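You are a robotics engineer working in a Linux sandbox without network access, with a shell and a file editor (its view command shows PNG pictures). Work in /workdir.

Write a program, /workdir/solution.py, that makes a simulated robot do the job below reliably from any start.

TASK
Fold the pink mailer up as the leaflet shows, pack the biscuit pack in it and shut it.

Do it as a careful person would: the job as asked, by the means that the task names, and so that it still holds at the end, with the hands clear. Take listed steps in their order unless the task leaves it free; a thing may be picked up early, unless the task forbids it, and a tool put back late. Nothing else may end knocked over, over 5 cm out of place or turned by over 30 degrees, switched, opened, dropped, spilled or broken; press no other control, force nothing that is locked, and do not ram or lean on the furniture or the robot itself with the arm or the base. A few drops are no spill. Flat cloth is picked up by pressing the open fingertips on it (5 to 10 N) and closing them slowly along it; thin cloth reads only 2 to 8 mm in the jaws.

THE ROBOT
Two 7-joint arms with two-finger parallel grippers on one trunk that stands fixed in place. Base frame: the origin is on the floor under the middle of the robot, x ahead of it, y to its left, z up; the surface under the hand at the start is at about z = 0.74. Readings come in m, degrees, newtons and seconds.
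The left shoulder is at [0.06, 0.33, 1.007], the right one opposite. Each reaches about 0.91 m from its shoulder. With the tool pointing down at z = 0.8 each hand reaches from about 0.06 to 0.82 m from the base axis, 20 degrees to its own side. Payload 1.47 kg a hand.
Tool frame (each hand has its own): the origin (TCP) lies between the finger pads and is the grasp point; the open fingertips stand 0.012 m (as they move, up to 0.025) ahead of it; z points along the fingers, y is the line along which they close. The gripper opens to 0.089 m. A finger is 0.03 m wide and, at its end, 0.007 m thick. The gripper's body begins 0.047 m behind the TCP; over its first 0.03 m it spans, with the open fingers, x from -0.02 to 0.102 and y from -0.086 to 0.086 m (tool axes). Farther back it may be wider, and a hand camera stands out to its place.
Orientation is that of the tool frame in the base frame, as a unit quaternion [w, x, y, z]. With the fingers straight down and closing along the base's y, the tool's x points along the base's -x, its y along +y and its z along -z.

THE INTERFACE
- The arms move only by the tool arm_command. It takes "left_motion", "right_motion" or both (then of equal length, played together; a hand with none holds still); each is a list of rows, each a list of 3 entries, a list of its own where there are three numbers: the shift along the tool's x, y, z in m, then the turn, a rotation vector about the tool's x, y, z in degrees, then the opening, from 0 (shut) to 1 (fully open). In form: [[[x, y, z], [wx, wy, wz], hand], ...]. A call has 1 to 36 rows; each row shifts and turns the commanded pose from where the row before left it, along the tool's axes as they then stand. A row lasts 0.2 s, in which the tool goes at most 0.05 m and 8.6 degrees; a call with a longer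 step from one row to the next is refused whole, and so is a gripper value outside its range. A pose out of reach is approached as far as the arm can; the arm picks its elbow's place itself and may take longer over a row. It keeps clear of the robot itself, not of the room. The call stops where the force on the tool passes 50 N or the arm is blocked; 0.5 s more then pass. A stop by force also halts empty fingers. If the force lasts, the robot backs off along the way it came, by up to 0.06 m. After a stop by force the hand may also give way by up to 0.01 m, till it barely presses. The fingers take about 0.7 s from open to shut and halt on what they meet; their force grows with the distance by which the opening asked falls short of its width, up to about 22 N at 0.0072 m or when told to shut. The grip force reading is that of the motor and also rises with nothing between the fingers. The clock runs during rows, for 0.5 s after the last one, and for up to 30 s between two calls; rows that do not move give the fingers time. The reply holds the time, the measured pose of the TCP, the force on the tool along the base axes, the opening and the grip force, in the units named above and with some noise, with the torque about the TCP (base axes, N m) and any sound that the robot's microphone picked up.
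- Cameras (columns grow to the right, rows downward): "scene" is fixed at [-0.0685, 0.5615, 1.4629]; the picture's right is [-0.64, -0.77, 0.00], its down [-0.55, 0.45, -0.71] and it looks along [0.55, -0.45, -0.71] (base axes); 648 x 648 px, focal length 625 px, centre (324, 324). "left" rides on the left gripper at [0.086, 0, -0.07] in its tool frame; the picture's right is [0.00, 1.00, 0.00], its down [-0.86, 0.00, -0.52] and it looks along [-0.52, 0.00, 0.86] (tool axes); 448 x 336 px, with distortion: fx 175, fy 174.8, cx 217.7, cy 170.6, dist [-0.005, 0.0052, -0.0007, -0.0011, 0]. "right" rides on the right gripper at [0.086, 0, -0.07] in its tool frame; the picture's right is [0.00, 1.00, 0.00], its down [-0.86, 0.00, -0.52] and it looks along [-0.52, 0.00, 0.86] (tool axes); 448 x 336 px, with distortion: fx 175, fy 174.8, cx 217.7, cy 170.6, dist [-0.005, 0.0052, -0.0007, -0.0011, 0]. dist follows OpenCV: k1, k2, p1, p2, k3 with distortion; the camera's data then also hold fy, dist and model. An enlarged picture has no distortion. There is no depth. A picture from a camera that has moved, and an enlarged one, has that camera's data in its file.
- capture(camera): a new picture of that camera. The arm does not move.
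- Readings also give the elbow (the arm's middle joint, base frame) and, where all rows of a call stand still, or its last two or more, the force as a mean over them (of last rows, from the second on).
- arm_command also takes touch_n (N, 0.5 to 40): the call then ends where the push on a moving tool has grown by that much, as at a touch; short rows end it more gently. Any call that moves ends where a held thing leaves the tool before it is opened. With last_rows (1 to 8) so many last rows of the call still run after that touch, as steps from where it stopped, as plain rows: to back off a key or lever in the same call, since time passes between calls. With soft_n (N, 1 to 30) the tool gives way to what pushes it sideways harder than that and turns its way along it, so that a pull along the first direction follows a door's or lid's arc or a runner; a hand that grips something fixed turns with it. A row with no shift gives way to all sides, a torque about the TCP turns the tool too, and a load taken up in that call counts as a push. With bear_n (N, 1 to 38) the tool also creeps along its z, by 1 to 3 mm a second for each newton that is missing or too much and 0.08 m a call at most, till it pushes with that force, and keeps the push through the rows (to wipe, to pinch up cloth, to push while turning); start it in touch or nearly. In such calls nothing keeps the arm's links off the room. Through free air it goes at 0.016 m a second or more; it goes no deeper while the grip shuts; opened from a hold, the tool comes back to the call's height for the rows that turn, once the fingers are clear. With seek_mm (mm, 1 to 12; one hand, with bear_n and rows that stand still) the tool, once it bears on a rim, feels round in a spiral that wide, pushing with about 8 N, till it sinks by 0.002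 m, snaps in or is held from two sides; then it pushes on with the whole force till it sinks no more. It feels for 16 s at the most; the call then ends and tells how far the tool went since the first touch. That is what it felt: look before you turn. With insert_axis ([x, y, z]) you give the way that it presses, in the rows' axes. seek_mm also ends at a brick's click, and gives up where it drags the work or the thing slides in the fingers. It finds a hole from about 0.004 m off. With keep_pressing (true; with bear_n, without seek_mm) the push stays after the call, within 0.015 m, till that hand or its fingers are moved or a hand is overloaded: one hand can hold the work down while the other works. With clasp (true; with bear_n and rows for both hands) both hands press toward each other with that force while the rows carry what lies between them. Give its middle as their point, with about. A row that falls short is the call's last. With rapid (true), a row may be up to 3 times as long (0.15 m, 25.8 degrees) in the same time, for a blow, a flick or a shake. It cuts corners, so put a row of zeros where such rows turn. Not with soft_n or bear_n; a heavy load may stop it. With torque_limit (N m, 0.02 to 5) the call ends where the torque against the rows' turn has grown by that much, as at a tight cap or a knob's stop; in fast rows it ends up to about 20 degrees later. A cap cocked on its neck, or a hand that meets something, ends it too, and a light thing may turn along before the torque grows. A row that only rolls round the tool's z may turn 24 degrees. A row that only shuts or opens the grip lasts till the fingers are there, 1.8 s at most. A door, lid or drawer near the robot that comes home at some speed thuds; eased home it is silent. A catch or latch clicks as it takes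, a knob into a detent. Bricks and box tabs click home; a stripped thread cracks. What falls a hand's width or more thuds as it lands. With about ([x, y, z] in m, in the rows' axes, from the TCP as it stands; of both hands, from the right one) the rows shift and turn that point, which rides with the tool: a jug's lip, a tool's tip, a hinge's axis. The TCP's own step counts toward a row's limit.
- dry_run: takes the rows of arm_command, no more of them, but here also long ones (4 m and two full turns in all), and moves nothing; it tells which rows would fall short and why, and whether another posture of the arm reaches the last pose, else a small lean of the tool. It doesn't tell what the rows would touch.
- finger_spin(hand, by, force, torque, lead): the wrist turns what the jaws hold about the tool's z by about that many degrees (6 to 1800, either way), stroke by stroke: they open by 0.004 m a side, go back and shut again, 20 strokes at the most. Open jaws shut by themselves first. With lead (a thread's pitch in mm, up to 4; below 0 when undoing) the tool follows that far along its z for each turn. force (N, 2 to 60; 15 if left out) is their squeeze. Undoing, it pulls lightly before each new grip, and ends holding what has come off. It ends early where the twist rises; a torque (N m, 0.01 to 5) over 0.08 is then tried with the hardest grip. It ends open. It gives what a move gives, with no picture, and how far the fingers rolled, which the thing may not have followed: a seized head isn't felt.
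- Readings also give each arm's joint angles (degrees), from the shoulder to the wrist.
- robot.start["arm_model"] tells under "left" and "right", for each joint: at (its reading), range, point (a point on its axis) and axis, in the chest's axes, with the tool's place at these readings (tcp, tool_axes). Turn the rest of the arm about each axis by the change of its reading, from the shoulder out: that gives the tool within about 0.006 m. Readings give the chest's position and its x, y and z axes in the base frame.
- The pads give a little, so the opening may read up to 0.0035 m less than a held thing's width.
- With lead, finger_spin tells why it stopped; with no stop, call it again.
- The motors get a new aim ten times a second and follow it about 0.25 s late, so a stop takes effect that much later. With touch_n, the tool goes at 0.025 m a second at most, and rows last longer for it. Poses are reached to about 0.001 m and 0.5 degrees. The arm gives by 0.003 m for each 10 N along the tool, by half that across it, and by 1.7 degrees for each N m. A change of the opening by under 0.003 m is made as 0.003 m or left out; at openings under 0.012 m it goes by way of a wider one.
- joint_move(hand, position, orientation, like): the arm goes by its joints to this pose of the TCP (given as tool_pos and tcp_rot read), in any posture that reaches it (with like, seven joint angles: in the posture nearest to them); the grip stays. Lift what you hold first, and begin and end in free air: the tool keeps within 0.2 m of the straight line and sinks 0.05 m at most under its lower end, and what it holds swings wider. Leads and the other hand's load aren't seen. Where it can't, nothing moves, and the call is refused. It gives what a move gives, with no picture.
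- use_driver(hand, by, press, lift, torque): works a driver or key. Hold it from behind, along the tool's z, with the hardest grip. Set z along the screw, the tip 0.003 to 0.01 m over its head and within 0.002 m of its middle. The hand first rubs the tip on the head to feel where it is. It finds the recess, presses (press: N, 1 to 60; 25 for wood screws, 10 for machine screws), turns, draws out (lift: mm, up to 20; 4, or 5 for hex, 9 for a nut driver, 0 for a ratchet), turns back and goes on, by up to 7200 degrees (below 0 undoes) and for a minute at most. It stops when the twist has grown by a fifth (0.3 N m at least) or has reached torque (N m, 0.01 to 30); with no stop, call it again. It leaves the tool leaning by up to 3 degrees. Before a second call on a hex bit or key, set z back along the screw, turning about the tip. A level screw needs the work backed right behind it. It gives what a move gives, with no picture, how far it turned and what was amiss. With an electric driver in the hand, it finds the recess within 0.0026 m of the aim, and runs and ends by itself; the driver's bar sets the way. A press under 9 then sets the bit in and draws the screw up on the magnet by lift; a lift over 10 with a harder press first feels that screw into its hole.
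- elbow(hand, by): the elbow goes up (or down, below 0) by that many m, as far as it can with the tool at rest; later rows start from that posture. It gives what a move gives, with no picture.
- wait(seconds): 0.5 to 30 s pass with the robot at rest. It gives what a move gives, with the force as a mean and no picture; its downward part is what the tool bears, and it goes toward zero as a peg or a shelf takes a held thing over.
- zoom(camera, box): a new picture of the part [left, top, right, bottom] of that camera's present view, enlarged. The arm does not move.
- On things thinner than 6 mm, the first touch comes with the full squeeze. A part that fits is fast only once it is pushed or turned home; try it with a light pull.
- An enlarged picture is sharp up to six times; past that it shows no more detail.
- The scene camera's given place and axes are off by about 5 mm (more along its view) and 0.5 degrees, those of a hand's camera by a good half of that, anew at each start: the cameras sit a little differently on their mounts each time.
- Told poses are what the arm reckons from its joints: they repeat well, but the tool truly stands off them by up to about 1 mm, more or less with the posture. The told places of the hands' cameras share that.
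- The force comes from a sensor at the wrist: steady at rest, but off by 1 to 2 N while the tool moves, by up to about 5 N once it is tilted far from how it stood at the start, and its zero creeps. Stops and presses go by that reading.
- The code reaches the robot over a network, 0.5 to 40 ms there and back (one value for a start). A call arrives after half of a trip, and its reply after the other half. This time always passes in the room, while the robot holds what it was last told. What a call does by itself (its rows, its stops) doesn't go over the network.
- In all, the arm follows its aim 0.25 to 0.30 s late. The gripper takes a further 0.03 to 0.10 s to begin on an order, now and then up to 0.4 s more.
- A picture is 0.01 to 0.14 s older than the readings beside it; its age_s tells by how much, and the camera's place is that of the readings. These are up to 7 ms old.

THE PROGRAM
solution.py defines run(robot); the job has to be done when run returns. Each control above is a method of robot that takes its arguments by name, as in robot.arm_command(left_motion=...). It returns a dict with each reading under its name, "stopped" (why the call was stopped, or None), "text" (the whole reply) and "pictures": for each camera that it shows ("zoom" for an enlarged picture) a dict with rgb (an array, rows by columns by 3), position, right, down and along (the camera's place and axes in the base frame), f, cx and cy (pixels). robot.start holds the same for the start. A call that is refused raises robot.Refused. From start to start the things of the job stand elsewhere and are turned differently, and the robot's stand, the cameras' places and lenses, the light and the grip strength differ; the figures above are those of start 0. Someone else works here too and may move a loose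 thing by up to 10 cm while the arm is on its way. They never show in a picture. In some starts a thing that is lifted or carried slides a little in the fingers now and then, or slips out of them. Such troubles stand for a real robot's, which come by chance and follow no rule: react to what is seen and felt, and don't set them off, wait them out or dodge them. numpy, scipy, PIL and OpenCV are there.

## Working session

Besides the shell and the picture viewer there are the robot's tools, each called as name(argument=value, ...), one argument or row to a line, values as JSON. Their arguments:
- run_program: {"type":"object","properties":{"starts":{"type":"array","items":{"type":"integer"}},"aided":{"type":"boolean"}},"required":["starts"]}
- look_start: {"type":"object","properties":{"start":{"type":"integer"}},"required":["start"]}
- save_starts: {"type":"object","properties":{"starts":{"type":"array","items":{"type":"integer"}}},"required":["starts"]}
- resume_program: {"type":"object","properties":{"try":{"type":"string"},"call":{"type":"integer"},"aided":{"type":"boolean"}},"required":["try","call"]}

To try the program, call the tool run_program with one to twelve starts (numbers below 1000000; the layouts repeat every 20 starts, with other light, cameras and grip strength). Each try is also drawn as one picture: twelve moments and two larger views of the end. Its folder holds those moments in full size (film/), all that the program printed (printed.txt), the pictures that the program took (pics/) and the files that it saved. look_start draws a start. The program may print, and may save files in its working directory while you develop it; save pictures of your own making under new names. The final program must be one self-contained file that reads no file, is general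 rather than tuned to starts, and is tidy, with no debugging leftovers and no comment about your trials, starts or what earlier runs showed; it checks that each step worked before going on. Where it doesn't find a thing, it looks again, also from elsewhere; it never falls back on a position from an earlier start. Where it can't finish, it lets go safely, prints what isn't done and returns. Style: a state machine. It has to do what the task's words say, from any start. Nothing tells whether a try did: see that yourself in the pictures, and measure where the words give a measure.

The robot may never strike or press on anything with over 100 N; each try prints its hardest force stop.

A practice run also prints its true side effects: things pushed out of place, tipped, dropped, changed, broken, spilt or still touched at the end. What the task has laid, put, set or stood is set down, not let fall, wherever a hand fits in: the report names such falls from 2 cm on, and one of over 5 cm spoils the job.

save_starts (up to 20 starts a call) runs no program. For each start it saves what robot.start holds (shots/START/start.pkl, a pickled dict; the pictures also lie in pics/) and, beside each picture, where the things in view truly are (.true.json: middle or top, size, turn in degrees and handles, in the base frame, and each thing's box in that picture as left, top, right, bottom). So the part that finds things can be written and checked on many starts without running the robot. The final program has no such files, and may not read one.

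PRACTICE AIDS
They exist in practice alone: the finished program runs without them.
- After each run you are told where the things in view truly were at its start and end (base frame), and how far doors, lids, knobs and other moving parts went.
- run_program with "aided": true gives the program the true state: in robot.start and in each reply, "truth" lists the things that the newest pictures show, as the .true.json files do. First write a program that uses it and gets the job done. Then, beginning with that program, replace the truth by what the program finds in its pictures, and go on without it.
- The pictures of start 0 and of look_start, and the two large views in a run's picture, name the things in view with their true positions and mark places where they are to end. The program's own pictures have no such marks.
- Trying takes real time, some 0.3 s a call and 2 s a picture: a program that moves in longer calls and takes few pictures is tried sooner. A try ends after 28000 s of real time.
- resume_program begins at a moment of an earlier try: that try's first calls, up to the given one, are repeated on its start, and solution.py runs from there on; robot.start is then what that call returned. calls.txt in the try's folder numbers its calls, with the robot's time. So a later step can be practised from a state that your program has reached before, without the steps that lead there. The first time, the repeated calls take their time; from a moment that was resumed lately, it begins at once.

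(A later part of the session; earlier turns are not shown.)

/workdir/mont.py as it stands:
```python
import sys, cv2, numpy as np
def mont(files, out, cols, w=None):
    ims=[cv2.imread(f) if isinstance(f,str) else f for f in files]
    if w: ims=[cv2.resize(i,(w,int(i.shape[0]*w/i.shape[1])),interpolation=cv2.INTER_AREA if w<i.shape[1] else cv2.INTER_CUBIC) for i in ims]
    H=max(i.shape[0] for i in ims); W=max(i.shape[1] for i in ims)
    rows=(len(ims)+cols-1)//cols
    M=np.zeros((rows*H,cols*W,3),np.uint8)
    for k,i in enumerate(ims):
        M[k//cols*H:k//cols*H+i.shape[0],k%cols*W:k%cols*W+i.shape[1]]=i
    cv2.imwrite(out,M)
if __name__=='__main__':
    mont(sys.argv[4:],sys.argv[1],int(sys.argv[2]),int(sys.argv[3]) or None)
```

View /workdir/v/a.png

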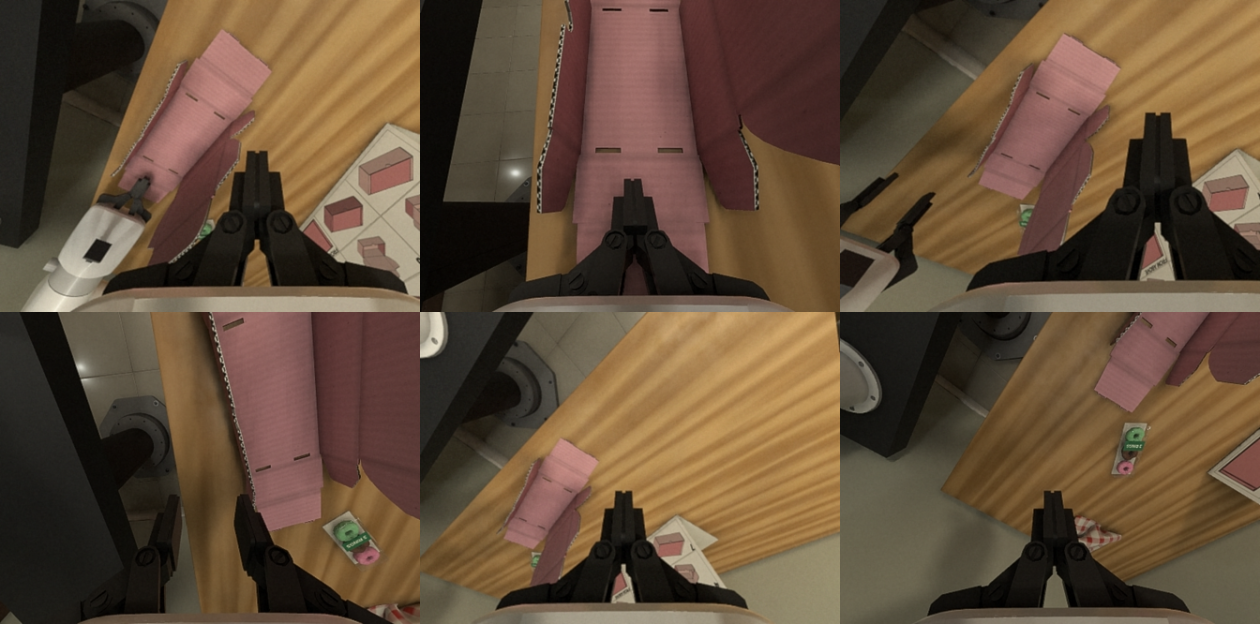

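run_program(
  starts=[266,268,274,277,271,267],
)

```text
start 266: the program ran to its end; ended at 699 s after 328 calls; force stops 0; side effects: none; picture: runs/102_start266/film.png
truly, at the start (base frame, m): pink mailer middle [0.301, 0.161, 0.741], turned -91.0 degrees; biscuit pack middle [0.439, -0.167, 0.75], turned 147.0 degrees; pink mailer inside top [0.305, 0.161, 0.743], turned -91.0 degrees; pink mailer left lid wing middle [0.46, 0.259, 0.741], turned to 0.0 degrees (shut 90.0, open 0.0); pink mailer left back ear middle [0.381, 0.272, 0.741], turned to 0.0 degrees (shut 90.0, open 0.0); pink mailer right lid wing middle [0.456, 0.057, 0.741], turned to 0.0 degrees (shut 90.0, open 0.0); pink mailer right back ear middle [0.376, 0.047, 0.741], turned to 0.0 degrees (shut 90.0, open 0.0); pink mailer left wall top middle [0.304, 0.311, 0.741], turned to 0.0 degrees (shut 90.0, open 0.0); pink mailer left inner wall middle [0.304, 0.34, 0.741], turned to 0.0 degrees (shut 90.0, open 0.0); pink mailer left outer wall middle [0.303, 0.281, 0.741], turned to -0.0 degrees (shut 90.0, open 0.0); pink mailer lid middle [0.457, 0.158, 0.741], turned to -0.0 degrees (shut 90.0, open 0.0); pink mailer back wall middle [0.38, 0.159, 0.741], turned to -0.0 degrees (shut 90.0, open 0.0); pink mailer tuck flap middle [0.531, 0.156, 0.741], turned to -0.0 degrees (shut 90.0, open 0.0); pink mailer right inner wall middle [0.297, -0.018, 0.741], turned to 0.0 degrees (shut 90.0, open 0.0); pink mailer right wall top middle [0.297, 0.011, 0.741], turned to 0.0 degrees (shut 90.0, open 0.0); pink mailer right outer wall middle [0.298, 0.041, 0.741], turned to -0.0 degrees (shut 90.0, open 0.0)
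truly, at the end (base frame, m): pink mailer middle [0.387, 0.207, 0.741], turned -115.0 degrees; pink mailer inside top [0.391, 0.205, 0.743], turned -115.0 degrees; pink mailer left wall top middle [0.426, 0.288, 0.795], turned to 81.3 degrees (shut 90.0, open 0.0); pink mailer left front ear middle [0.399, 0.301, 0.767], turned to 89.4 degrees (shut 90.0, open 0.0); pink mailer left outer wall middle [0.427, 0.291, 0.768], turned to 89.5 degrees (shut 90.0, open 0.0); pink mailer left inner wall middle [0.424, 0.285, 0.77], turned to 97.9 degrees (shut 90.0, open 0.0); pink mailer left lid wing middle [0.422, 0.28, 0.773], turned to 93.3 degrees (shut 90.0, open 0.0); pink mailer left back ear middle [0.452, 0.276, 0.766], turned to 89.5 degrees (shut 90.0, open 0.0); pink mailer lid middle [0.388, 0.207, 0.792], turned to 91.5 degrees (shut 90.0, open 0.0); pink mailer front wall middle [0.339, 0.23, 0.768], turned to 89.3 degrees (shut 90.0, open 0.0); pink mailer tuck flap middle [0.342, 0.228, 0.767], turned to 88.0 degrees (shut 90.0, open 0.0); pink mailer right wall top middle [0.348, 0.125, 0.795], turned to 80.3 degrees (shut 90.0, open 0.0); pink mailer right back ear middle [0.375, 0.113, 0.766], turned to 89.5 degrees (shut 90.0, open 0.0); pink mailer back wall middle [0.434, 0.184, 0.768], turned to 91.1 degrees (shut 90.0, open 0.0); pink mailer right outer wall middle [0.347, 0.122, 0.768], turned to 89.6 degrees (shut 90.0, open 0.0); pink mailer right inner wall middle [0.35, 0.129, 0.77], turned to 98.8 degrees (shut 90.0, open 0.0)
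truly, parts that move: pink mailer left lid wing turns from 90 (shut) to 0 (open) degrees: 0 at the start, 0 to 161 on the way, 93.3 at the end; pink mailer left back ear turns from 90 (shut) to 0 (open) degrees: 0 at the start, -45.2 to 161.8 on the way, 89.5 at the end; pink mailer right lid wing turns from 90 (shut) to 0 (open) degrees: 0 at the start, 0 to 164.4 on the way, 95.3 at the end; pink mailer right back ear turns from 90 (shut) to 0 (open) degrees: 0 at the start, -45.2 to 163.6 on the way, 89.5 at the end; pink mailer left wall top turns from 90 (shut) to 0 (open) degrees: 0 at the start, 0 to 99.2 on the way, 81.3 at the end; pink mailer left inner wall turns from 90 (shut) to 0 (open) degrees: 0 at the start, 0 to 109.1 on the way, 97.9 at the end; pink mailer left outer wall turns from 90 (shut) to 0 (open) degrees: -0 at the start, -0 to 90.5 on the way, 89.5 at the end; pink mailer lid turns from 90 (shut) to 0 (open) degrees: -0 at the start, -49 to 91.5 on the way, 91.5 at the end
The mailer is folded, packed and shut.

start 268: the program ran to its end; ended at 730 s after 362 calls; force stops 0; side effects: none; picture: runs/102_start268/film.png
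truly, at the start (base frame, m): pink mailer middle [0.312, 0.044, 0.741], turned -94.0 degrees; biscuit pack middle [0.453, -0.262, 0.75], turned -165.0 degrees; pink mailer inside top [0.316, 0.044, 0.743], turned -94.0 degrees; pink mailer left lid wing middle [0.475, 0.135, 0.741], turned to 0.0 degrees (shut 90.0, open 0.0); pink mailer left back ear middle [0.397, 0.152, 0.741], turned to 0.0 degrees (shut 90.0, open 0.0); pink mailer lid middle [0.468, 0.034, 0.741], turned to -0.0 degrees (shut 90.0, open 0.0); pink mailer tuck flap middle [0.541, 0.029, 0.741], turned to -0.0 degrees (shut 90.0, open 0.0); pink mailer back wall middle [0.391, 0.039, 0.741], turned to -0.0 degrees (shut 90.0, open 0.0); pink mailer left outer wall middle [0.32, 0.164, 0.741], turned to -0.0 degrees (shut 90.0, open 0.0); pink mailer left wall top middle [0.322, 0.194, 0.741], turned to 0.0 degrees (shut 90.0, open 0.0); pink mailer left inner wall middle [0.324, 0.223, 0.741], turned to 0.0 degrees (shut 90.0, open 0.0); mailer leaflet middle [0.752, 0.056, 0.873], turned -89.0 degrees; pink mailer right lid wing middle [0.462, -0.067, 0.741], turned to 0.0 degrees (shut 90.0, open 0.0); pink mailer right inner wall middle [0.3, -0.134, 0.741], turned to 0.0 degrees (shut 90.0, open 0.0); pink mailer left front ear middle [0.242, 0.162, 0.741], turned to -0.0 degrees (shut 90.0, open 0.0); pink mailer right back ear middle [0.382, -0.073, 0.741], turned to 0.0 degrees (shut 90.0, open 0.0)
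truly, at the end (base frame, m): pink mailer middle [0.385, 0.207, 0.741], turned -119.0 degrees; biscuit pack middle [0.38, 0.21, 0.753], turned -120.0 degrees; pink mailer inside top [0.389, 0.205, 0.743], turned -119.0 degrees; pink mailer left wall top middle [0.43, 0.286, 0.795], turned to 81.1 degrees (shut 90.0, open 0.0); pink mailer left front ear middle [0.404, 0.3, 0.767], turned to 89.4 degrees (shut 90.0, open 0.0); pink mailer left outer wall middle [0.431, 0.288, 0.768], turned to 89.5 degrees (shut 90.0, open 0.0); pink mailer left inner wall middle [0.428, 0.282, 0.77], turned to 98.1 degrees (shut 90.0, open 0.0); pink mailer left lid wing middle [0.426, 0.277, 0.773], turned to 93.7 degrees (shut 90.0, open 0.0); pink mailer left back ear middle [0.455, 0.271, 0.766], turned to 89.5 degrees (shut 90.0, open 0.0); pink mailer lid middle [0.386, 0.207, 0.792], turned to 91.5 degrees (shut 90.0, open 0.0); pink mailer front wall middle [0.339, 0.233, 0.768], turned to 89.3 degrees (shut 90.0, open 0.0); pink mailer tuck flap middle [0.342, 0.231, 0.767], turned to 88.0 degrees (shut 90.0, open 0.0); pink mailer right wall top middle [0.341, 0.128, 0.795], turned to 81.2 degrees (shut 90.0, open 0.0); pink mailer right back ear middle [0.367, 0.114, 0.766], turned to 89.5 degrees (shut 90.0, open 0.0); pink mailer back wall middle [0.431, 0.181, 0.768], turned to 91.1 degrees (shut 90.0, open 0.0); pink mailer right outer wall middle [0.339, 0.126, 0.768], turned to 89.5 degrees (shut 90.0, open 0.0)
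truly, parts that move: pink mailer left lid wing turns from 90 (shut) to 0 (open) degrees: 0 at the start, 0 to 161.5 on the way, 93.7 at the end; pink mailer left back ear turns from 90 (shut) to 0 (open) degrees: 0 at the start, -41 to 158.9 on the way, 89.5 at the end; pink mailer lid turns from 90 (shut) to 0 (open) degrees: -0 at the start, -48.9 to 91.5 on the way, 91.5 at the end; pink mailer tuck flap turns from 90 (shut) to 0 (open) degrees: -0 at the start, -0 to 97.8 on the way, 88 at the end; pink mailer back wall turns from 90 (shut) to 0 (open) degrees: -0 at the start, -0 to 151.6 on the way, 91.1 at the end; pink mailer left outer wall turns from 90 (shut) to 0 (open) degrees: -0 at the start, -0 to 90.5 on the way, 89.5 at the end; pink mailer left wall top turns from 90 (shut) to 0 (open) degrees: 0 at the start, 0 to 99.2 on the way, 81.1 at the end; pink mailer left inner wall turns from 90 (shut) to 0 (open) degrees: 0 at the start, 0 to 107.5 on the way, 98.1 at the end
The mailer is folded, packed and shut.

start 274: the program ran to its end; ended at 680 s after 326 calls; force stops 0; side effects: none; picture: runs/102_start274/film.png
truly, at the start (base frame, m): pink mailer middle [0.334, 0.113, 0.741], turned -81.0 degrees; biscuit pack middle [0.511, -0.135, 0.75], turned -90.0 degrees; pink mailer inside top [0.338, 0.114, 0.743], turned -81.0 degrees; pink mailer left lid wing middle [0.474, 0.237, 0.741], turned to 0.0 degrees (shut 90.0, open 0.0); pink mailer left back ear middle [0.393, 0.237, 0.741], turned to 0.0 degrees (shut 90.0, open 0.0); pink mailer lid middle [0.489, 0.137, 0.741], turned to -0.0 degrees (shut 90.0, open 0.0); pink mailer left outer wall middle [0.316, 0.232, 0.741], turned to -0.0 degrees (shut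 90.0, open 0.0); pink mailer left wall top middle [0.311, 0.261, 0.741], turned to 0.0 degrees (shut 90.0, open 0.0); pink mailer back wall middle [0.412, 0.125, 0.741], turned to -0.0 degrees (shut 90.0, open 0.0); pink mailer left inner wall middle [0.306, 0.29, 0.741], turned to 0.0 degrees (shut 90.0, open 0.0); pink mailer tuck flap middle [0.562, 0.149, 0.741], turned to -0.0 degrees (shut 90.0, open 0.0); pink mailer right inner wall middle [0.362, -0.064, 0.741], turned to 0.0 degrees (shut 90.0, open 0.0); pink mailer right wall top middle [0.357, -0.035, 0.741], turned to 0.0 degrees (shut 90.0, open 0.0); pink mailer left front ear middle [0.24, 0.213, 0.741], turned to -0.0 degrees (shut 90.0, open 0.0); pink mailer right back ear middle [0.428, 0.014, 0.741], turned to 0.0 degrees (shut 90.0, open 0.0); pink mailer right outer wall middle [0.353, -0.005, 0.741], turned to -0.0 degrees (shut 90.0, open 0.0)
truly, at the end (base frame, m): pink mailer middle [0.39, 0.207, 0.741], turned -117.0 degrees; biscuit pack middle [0.384, 0.209, 0.753], turned -116.0 degrees; pink mailer inside top [0.393, 0.205, 0.743], turned -117.0 degrees; pink mailer left wall top middle [0.43, 0.287, 0.795], turned to 80.9 degrees (shut 90.0, open 0.0); pink mailer left front ear middle [0.403, 0.301, 0.767], turned to 89.5 degrees (shut 90.0, open 0.0); pink mailer left outer wall middle [0.432, 0.29, 0.768], turned to 89.5 degrees (shut 90.0, open 0.0); pink mailer left inner wall middle [0.429, 0.284, 0.77], turned to 98.2 degrees (shut 90.0, open 0.0); pink mailer left lid wing middle [0.427, 0.279, 0.773], turned to 93.5 degrees (shut 90.0, open 0.0); pink mailer left back ear middle [0.456, 0.274, 0.766], turned to 89.5 degrees (shut 90.0, open 0.0); pink mailer lid middle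 [0.39, 0.207, 0.792], turned to 91.5 degrees (shut 90.0, open 0.0); pink mailer front wall middle [0.342, 0.231, 0.768], turned to 89.3 degrees (shut 90.0, open 0.0); pink mailer tuck flap middle [0.345, 0.229, 0.767], turned to 88.0 degrees (shut 90.0, open 0.0); pink mailer right wall top middle [0.349, 0.126, 0.795], turned to 81.2 degrees (shut 90.0, open 0.0); pink mailer right back ear middle [0.375, 0.113, 0.766], turned to 89.5 degrees (shut 90.0, open 0.0); pink mailer back wall middle [0.436, 0.183, 0.768], turned to 91.1 degrees (shut 90.0, open 0.0); pink mailer right outer wall middle [0.347, 0.123, 0.768], turned to 89.5 degrees (shut 90.0, open 0.0)
truly, parts that move: pink mailer left lid wing turns from 90 (shut) to 0 (open) degrees: 0 at the start, 0 to 161.1 on the way, 93.5 at the end; pink mailer left back ear turns from 90 (shut) to 0 (open) degrees: 0 at the start, -48.8 to 163.2 on the way, 89.5 at the end; pink mailer lid turns from 90 (shut) to 0 (open) degrees: -0 at the start, -49 to 91.5 on the way, 91.5 at the end; pink mailer left outer wall turns from 90 (shut) to 0 (open) degrees: -0 at the start, -0 to 90.6 on the way, 89.5 at the end; pink mailer left wall top turns from 90 (shut) to 0 (open) degrees: 0 at the start, 0 to 99.2 on the way, 80.9 at the end; pink mailer back wall turns from 90 (shut) to 0 (open) degrees: -0 at the start, -0 to 153.6 on the way, 91.1 at the end; pink mailer left inner wall turns from 90 (shut) to 0 (open) degrees: 0 at the start, 0 to 108.6 on the way, 98.2 at the end; pink mailer tuck flap turns from 90 (shut) to 0 (open) degrees: -0 at the start, -0 to 98.4 on the way, 88 at the end
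The mailer is folded, packed and shut.

start 277: the program ran to its end; ended at 694 s after 341 calls; force stops 0; side effects: none; picture: runs/102_start277/film.png
truly, at the start (base frame, m): pink mailer middle [0.326, 0.134, 0.741], turned -101.0 degrees; biscuit pack middle [0.45, -0.11, 0.75], turned 148.0 degrees; pink mailer inside top [0.33, 0.133, 0.743], turned -101.0 degrees; pink mailer right lid wing middle [0.462, 0.006, 0.741], turned to 0.0 degrees (shut 90.0, open 0.0); pink mailer right back ear middle [0.382, 0.009, 0.741], turned to 0.0 degrees (shut 90.0, open 0.0); pink mailer right inner wall middle [0.293, -0.042, 0.741], turned to 0.0 degrees (shut 90.0, open 0.0); pink mailer right wall top middle [0.298, -0.013, 0.741], turned to 0.0 degrees (shut 90.0, open 0.0); pink mailer right outer wall middle [0.304, 0.016, 0.741], turned to -0.0 degrees (shut 90.0, open 0.0); pink mailer tuck flap middle [0.552, 0.092, 0.741], turned to -0.0 degrees (shut 90.0, open 0.0); pink mailer lid middle [0.48, 0.105, 0.741], turned to -0.0 degrees (shut 90.0, open 0.0); pink mailer left back ear middle [0.423, 0.231, 0.741], turned to 0.0 degrees (shut 90.0, open 0.0); pink mailer left outer wall middle [0.348, 0.252, 0.741], turned to -0.0 degrees (shut 90.0, open 0.0); pink mailer left wall top middle [0.354, 0.281, 0.741], turned to 0.0 degrees (shut 90.0, open 0.0); pink mailer left inner wall middle [0.359, 0.31, 0.741], turned to 0.0 degrees (shut 90.0, open 0.0); pink mailer back wall middle [0.404, 0.12, 0.741], turned to -0.0 degrees (shut 90.0, open 0.0); pink mailer left lid wing middle [0.499, 0.205, 0.741], turned to 0.0 degrees (shut 90.0, open 0.0)
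truly, at the end (base frame, m): pink mailer middle [0.388, 0.204, 0.741], turned -115.0 degrees; biscuit pack middle [0.385, 0.207, 0.753], turned 64.0 degrees; pink mailer inside top [0.392, 0.202, 0.743], turned -115.0 degrees; pink mailer left wall top middle [0.426, 0.286, 0.795], turned to 80.7 degrees (shut 90.0, open 0.0); pink mailer left front ear middle [0.399, 0.298, 0.767], turned to 89.5 degrees (shut 90.0, open 0.0); pink mailer left outer wall middle [0.428, 0.289, 0.768], turned to 89.5 degrees (shut 90.0, open 0.0); pink mailer left inner wall middle [0.425, 0.282, 0.77], turned to 98.4 degrees (shut 90.0, open 0.0); pink mailer left lid wing middle [0.423, 0.277, 0.773], turned to 93.3 degrees (shut 90.0, open 0.0); pink mailer left back ear middle [0.453, 0.273, 0.766], turned to 89.5 degrees (shut 90.0, open 0.0); pink mailer lid middle [0.388, 0.204, 0.792], turned to 91.5 degrees (shut 90.0, open 0.0); pink mailer front wall middle [0.34, 0.226, 0.768], turned to 89.3 degrees (shut 90.0, open 0.0); pink mailer tuck flap middle [0.343, 0.225, 0.767], turned to 88.0 degrees (shut 90.0, open 0.0); pink mailer right wall top middle [0.35, 0.122, 0.795], turned to 81.3 degrees (shut 90.0, open 0.0); pink mailer right back ear middle [0.376, 0.11, 0.766], turned to 89.5 degrees (shut 90.0, open 0.0); pink mailer back wall middle [0.435, 0.182, 0.768], turned to 91.1 degrees (shut 90.0, open 0.0); pink mailer right outer wall middle [0.348, 0.119, 0.768], turned to 89.5 degrees (shut 90.0, open 0.0)
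truly, parts that move: pink mailer right lid wing turns from 90 (shut) to 0 (open) degrees: 0 at the start, 0 to 163.6 on the way, 95 at the end; pink mailer right back ear turns from 90 (shut) to 0 (open) degrees: 0 at the start, -42.4 to 165.3 on the way, 89.5 at the end; pink mailer right inner wall turns from 90 (shut) to 0 (open) degrees: 0 at the start, 0 to 109.2 on the way, 97.9 at the end; pink mailer right wall top turns from 90 (shut) to 0 (open) degrees: 0 at the start, 0 to 98.8 on the way, 81.3 at the end; pink mailer right outer wall turns from 90 (shut) to 0 (open) degrees: -0 at the start, -0.2 to 90.5 on the way, 89.5 at the end; pink mailer tuck flap turns from 90 (shut) to 0 (open) degrees: -0 at the start, -0 to 97.9 on the way, 88 at the end; pink mailer lid turns from 90 (shut) to 0 (open) degrees: -0 at the start, -48 to 91.5 on the way, 91.5 at the end; pink mailer left back ear turns from 90 (shut) to 0 (open) degrees: 0 at the start, -42.4 to 163 on the way, 89.5 at the end
The mailer is folded, packed and shut.

start 271: the program ran to its end; ended at 664 s after 317 calls; force stops 0; side effects: none; picture: runs/102_start271/film.png
truly, at the start (base frame, m): pink mailer middle [0.359, 0.109, 0.741], turned -83.0 degrees; biscuit pack middle [0.499, -0.14, 0.75], turned -78.0 degrees; pink mailer inside top [0.363, 0.109, 0.743], turned -83.0 degrees; pink mailer left back ear middle [0.421, 0.231, 0.741], turned to 0.0 degrees (shut 90.0, open 0.0); pink mailer back wall middle [0.437, 0.119, 0.741], turned to -0.0 degrees (shut 90.0, open 0.0); pink mailer left outer wall middle [0.343, 0.228, 0.741], turned to -0.0 degrees (shut 90.0, open 0.0); pink mailer left lid wing middle [0.502, 0.229, 0.741], turned to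 0.0 degrees (shut 90.0, open 0.0); pink mailer left wall top middle [0.339, 0.258, 0.741], turned to 0.0 degrees (shut 90.0, open 0.0); pink mailer lid middle [0.514, 0.129, 0.741], turned to -0.0 degrees (shut 90.0, open 0.0); pink mailer left inner wall middle [0.336, 0.287, 0.741], turned to 0.0 degrees (shut 90.0, open 0.0); pink mailer left front ear middle [0.267, 0.211, 0.741], turned to -0.0 degrees (shut 90.0, open 0.0); pink mailer front wall middle [0.281, 0.099, 0.741], turned to -0.0 degrees (shut 90.0, open 0.0); pink mailer tuck flap middle [0.587, 0.139, 0.741], turned to -0.0 degrees (shut 90.0, open 0.0); pink mailer right back ear middle [0.45, 0.007, 0.741], turned to 0.0 degrees (shut 90.0, open 0.0); pink mailer right lid wing middle [0.528, 0.029, 0.741], turned to 0.0 degrees (shut 90.0, open 0.0); pink mailer right inner wall middle [0.382, -0.069, 0.741], turned to 0.0 degrees (shut 90.0, open 0.0)
truly, at the end (base frame, m): pink mailer middle [0.402, 0.207, 0.741], turned -117.0 degrees; biscuit pack middle [0.398, 0.21, 0.753], turned -118.0 degrees; pink mailer inside top [0.406, 0.205, 0.743], turned -117.0 degrees; pink mailer left wall top middle [0.443, 0.287, 0.795], turned to 80.9 degrees (shut 90.0, open 0.0); pink mailer left front ear middle [0.417, 0.301, 0.767], turned to 89.5 degrees (shut 90.0, open 0.0); pink mailer left outer wall middle [0.445, 0.29, 0.768], turned to 89.5 degrees (shut 90.0, open 0.0); pink mailer left inner wall middle [0.442, 0.284, 0.77], turned to 98.3 degrees (shut 90.0, open 0.0); pink mailer left lid wing middle [0.44, 0.279, 0.773], turned to 93.0 degrees (shut 90.0, open 0.0); pink mailer left back ear middle [0.469, 0.274, 0.766], turned to 89.5 degrees (shut 90.0, open 0.0); pink mailer lid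 middle [0.403, 0.207, 0.792], turned to 91.5 degrees (shut 90.0, open 0.0); pink mailer front wall middle [0.355, 0.231, 0.768], turned to 89.3 degrees (shut 90.0, open 0.0); pink mailer tuck flap middle [0.358, 0.23, 0.767], turned to 88.0 degrees (shut 90.0, open 0.0); pink mailer right wall top middle [0.361, 0.127, 0.795], turned to 80.6 degrees (shut 90.0, open 0.0); pink mailer right back ear middle [0.387, 0.114, 0.766], turned to 89.5 degrees (shut 90.0, open 0.0); pink mailer back wall middle [0.448, 0.183, 0.768], turned to 91.1 degrees (shut 90.0, open 0.0); pink mailer right outer wall middle [0.36, 0.124, 0.768], turned to 89.5 degrees (shut 90.0, open 0.0)
truly, parts that move: pink mailer left back ear turns from 90 (shut) to 0 (open) degrees: 0 at the start, -46.3 to 160.4 on the way, 89.5 at the end; pink mailer back wall turns from 90 (shut) to 0 (open) degrees: -0 at the start, -0 to 153 on the way, 91.1 at the end; pink mailer left outer wall turns from 90 (shut) to 0 (open) degrees: -0 at the start, -0 to 90.5 on the way, 89.5 at the end; pink mailer left lid wing turns from 90 (shut) to 0 (open) degrees: 0 at the start, 0 to 160.6 on the way, 93 at the end; pink mailer left wall top turns from 90 (shut) to 0 (open) degrees: 0 at the start, 0 to 99.2 on the way, 80.9 at the end; pink mailer lid turns from 90 (shut) to 0 (open) degrees: -0 at the start, -48.2 to 91.5 on the way, 91.5 at the end; pink mailer left inner wall turns from 90 (shut) to 0 (open) degrees: 0 at the start, 0 to 109 on the way, 98.3 at the end; pink mailer left front ear turns from 90 (shut) to 0 (open) degrees: -0 at the start, -19.8 to 162 on the way, 89.5 at the end
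The mailer is folded, packed and shut.

start 267: the program ran to its end; ended at 702 s after 336 calls; force stops 0; side effects: none; picture: runs/102_start267/film.png
truly, at the start (base frame, m): pink mailer middle [0.351, 0.074, 0.741], turned -82.0 degrees; biscuit pack middle [0.504, -0.271, 0.75], turned -143.0 degrees; pink mailer inside top [0.355, 0.075, 0.743], turned -82.0 degrees; pink mailer left lid wing middle [0.492, 0.197, 0.741], turned to 0.0 degrees (shut 90.0, open 0.0); pink mailer left back ear middle [0.411, 0.197, 0.741], turned to 0.0 degrees (shut 90.0, open 0.0); pink mailer lid middle [0.506, 0.097, 0.741], turned to -0.0 degrees (shut 90.0, open 0.0); pink mailer tuck flap middle [0.579, 0.107, 0.741], turned to -0.0 degrees (shut 90.0, open 0.0); pink mailer back wall middle [0.429, 0.085, 0.741], turned to -0.0 degrees (shut 90.0, open 0.0); pink mailer left outer wall middle [0.333, 0.193, 0.741], turned to -0.0 degrees (shut 90.0, open 0.0); pink mailer left wall top middle [0.329, 0.222, 0.741], turned to 0.0 degrees (shut 90.0, open 0.0); pink mailer left inner wall middle [0.325, 0.251, 0.741], turned to 0.0 degrees (shut 90.0, open 0.0); pink mailer right lid wing middle [0.521, -0.003, 0.741], turned to 0.0 degrees (shut 90.0, open 0.0); pink mailer right inner wall middle [0.377, -0.103, 0.741], turned to 0.0 degrees (shut 90.0, open 0.0); pink mailer left front ear middle [0.258, 0.174, 0.741], turned to -0.0 degrees (shut 90.0, open 0.0); pink mailer right wall top middle [0.372, -0.074, 0.741], turned to 0.0 degrees (shut 90.0, open 0.0); pink mailer right back ear middle [0.444, -0.026, 0.741], turned to 0.0 degrees (shut 90.0, open 0.0)
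truly, at the end (base frame, m): pink mailer middle [0.398, 0.208, 0.741], turned -117.0 degrees; biscuit pack middle [0.393, 0.21, 0.753], turned -115.0 degrees; pink mailer inside top [0.402, 0.206, 0.743], turned -117.0 degrees; pink mailer left wall top middle [0.439, 0.289, 0.795], turned to 80.9 degrees (shut 90.0, open 0.0); pink mailer left front ear middle [0.412, 0.302, 0.767], turned to 89.4 degrees (shut 90.0, open 0.0); pink mailer left outer wall middle [0.44, 0.291, 0.768], turned to 89.5 degrees (shut 90.0, open 0.0); pink mailer left inner wall middle [0.437, 0.285, 0.77], turned to 98.2 degrees (shut 90.0, open 0.0); pink mailer left lid wing middle [0.435, 0.28, 0.773], turned to 93.6 degrees (shut 90.0, open 0.0); pink mailer left back ear middle [0.465, 0.275, 0.766], turned to 89.5 degrees (shut 90.0, open 0.0); pink mailer lid middle [0.399, 0.208, 0.792], turned to 91.5 degrees (shut 90.0, open 0.0); pink mailer front wall middle [0.351, 0.232, 0.768], turned to 89.3 degrees (shut 90.0, open 0.0); pink mailer tuck flap middle [0.354, 0.23, 0.767], turned to 88.0 degrees (shut 90.0, open 0.0); pink mailer right wall top middle [0.357, 0.127, 0.795], turned to 80.7 degrees (shut 90.0, open 0.0); pink mailer right back ear middle [0.384, 0.114, 0.766], turned to 89.5 degrees (shut 90.0, open 0.0); pink mailer back wall middle [0.444, 0.185, 0.768], turned to 91.1 degrees (shut 90.0, open 0.0); pink mailer right outer wall middle [0.356, 0.124, 0.768], turned to 89.5 degrees (shut 90.0, open 0.0)
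truly, parts that move: pink mailer left lid wing turns from 90 (shut) to 0 (open) degrees: 0 at the start, 0 to 161.4 on the way, 93.6 at the end; pink mailer left back ear turns from 90 (shut) to 0 (open) degrees: 0 at the start, -40.6 to 159.4 on the way, 89.5 at the end; pink mailer lid turns from 90 (shut) to 0 (open) degrees: -0 at the start, -47.7 to 91.5 on the way, 91.5 at the end; pink mailer tuck flap turns from 90 (shut) to 0 (open) degrees: -0 at the start, -0 to 97.2 on the way, 88 at the end; pink mailer back wall turns from 90 (shut) to 0 (open) degrees: -0 at the start, -0 to 151.5 on the way, 91.1 at the end; pink mailer left outer wall turns from 90 (shut) to 0 (open) degrees: -0 at the start, -0 to 90.5 on the way, 89.5 at the end; pink mailer left wall top turns from 90 (shut) to 0 (open) degrees: 0 at the start, 0 to 99.3 on the way, 80.9 at the end; pink mailer left inner wall turns from 90 (shut) to 0 (open) degrees: 0 at the start, 0 to 109.2 on the way, 98.2 at the end
The mailer is folded, packed and shut.
```

```bash
cd /workdir; python mont.py v/a.png 4 400 $(ls runs/102_start266/pics/*zoom.png | tail -12)
```

```text
(no output)
```

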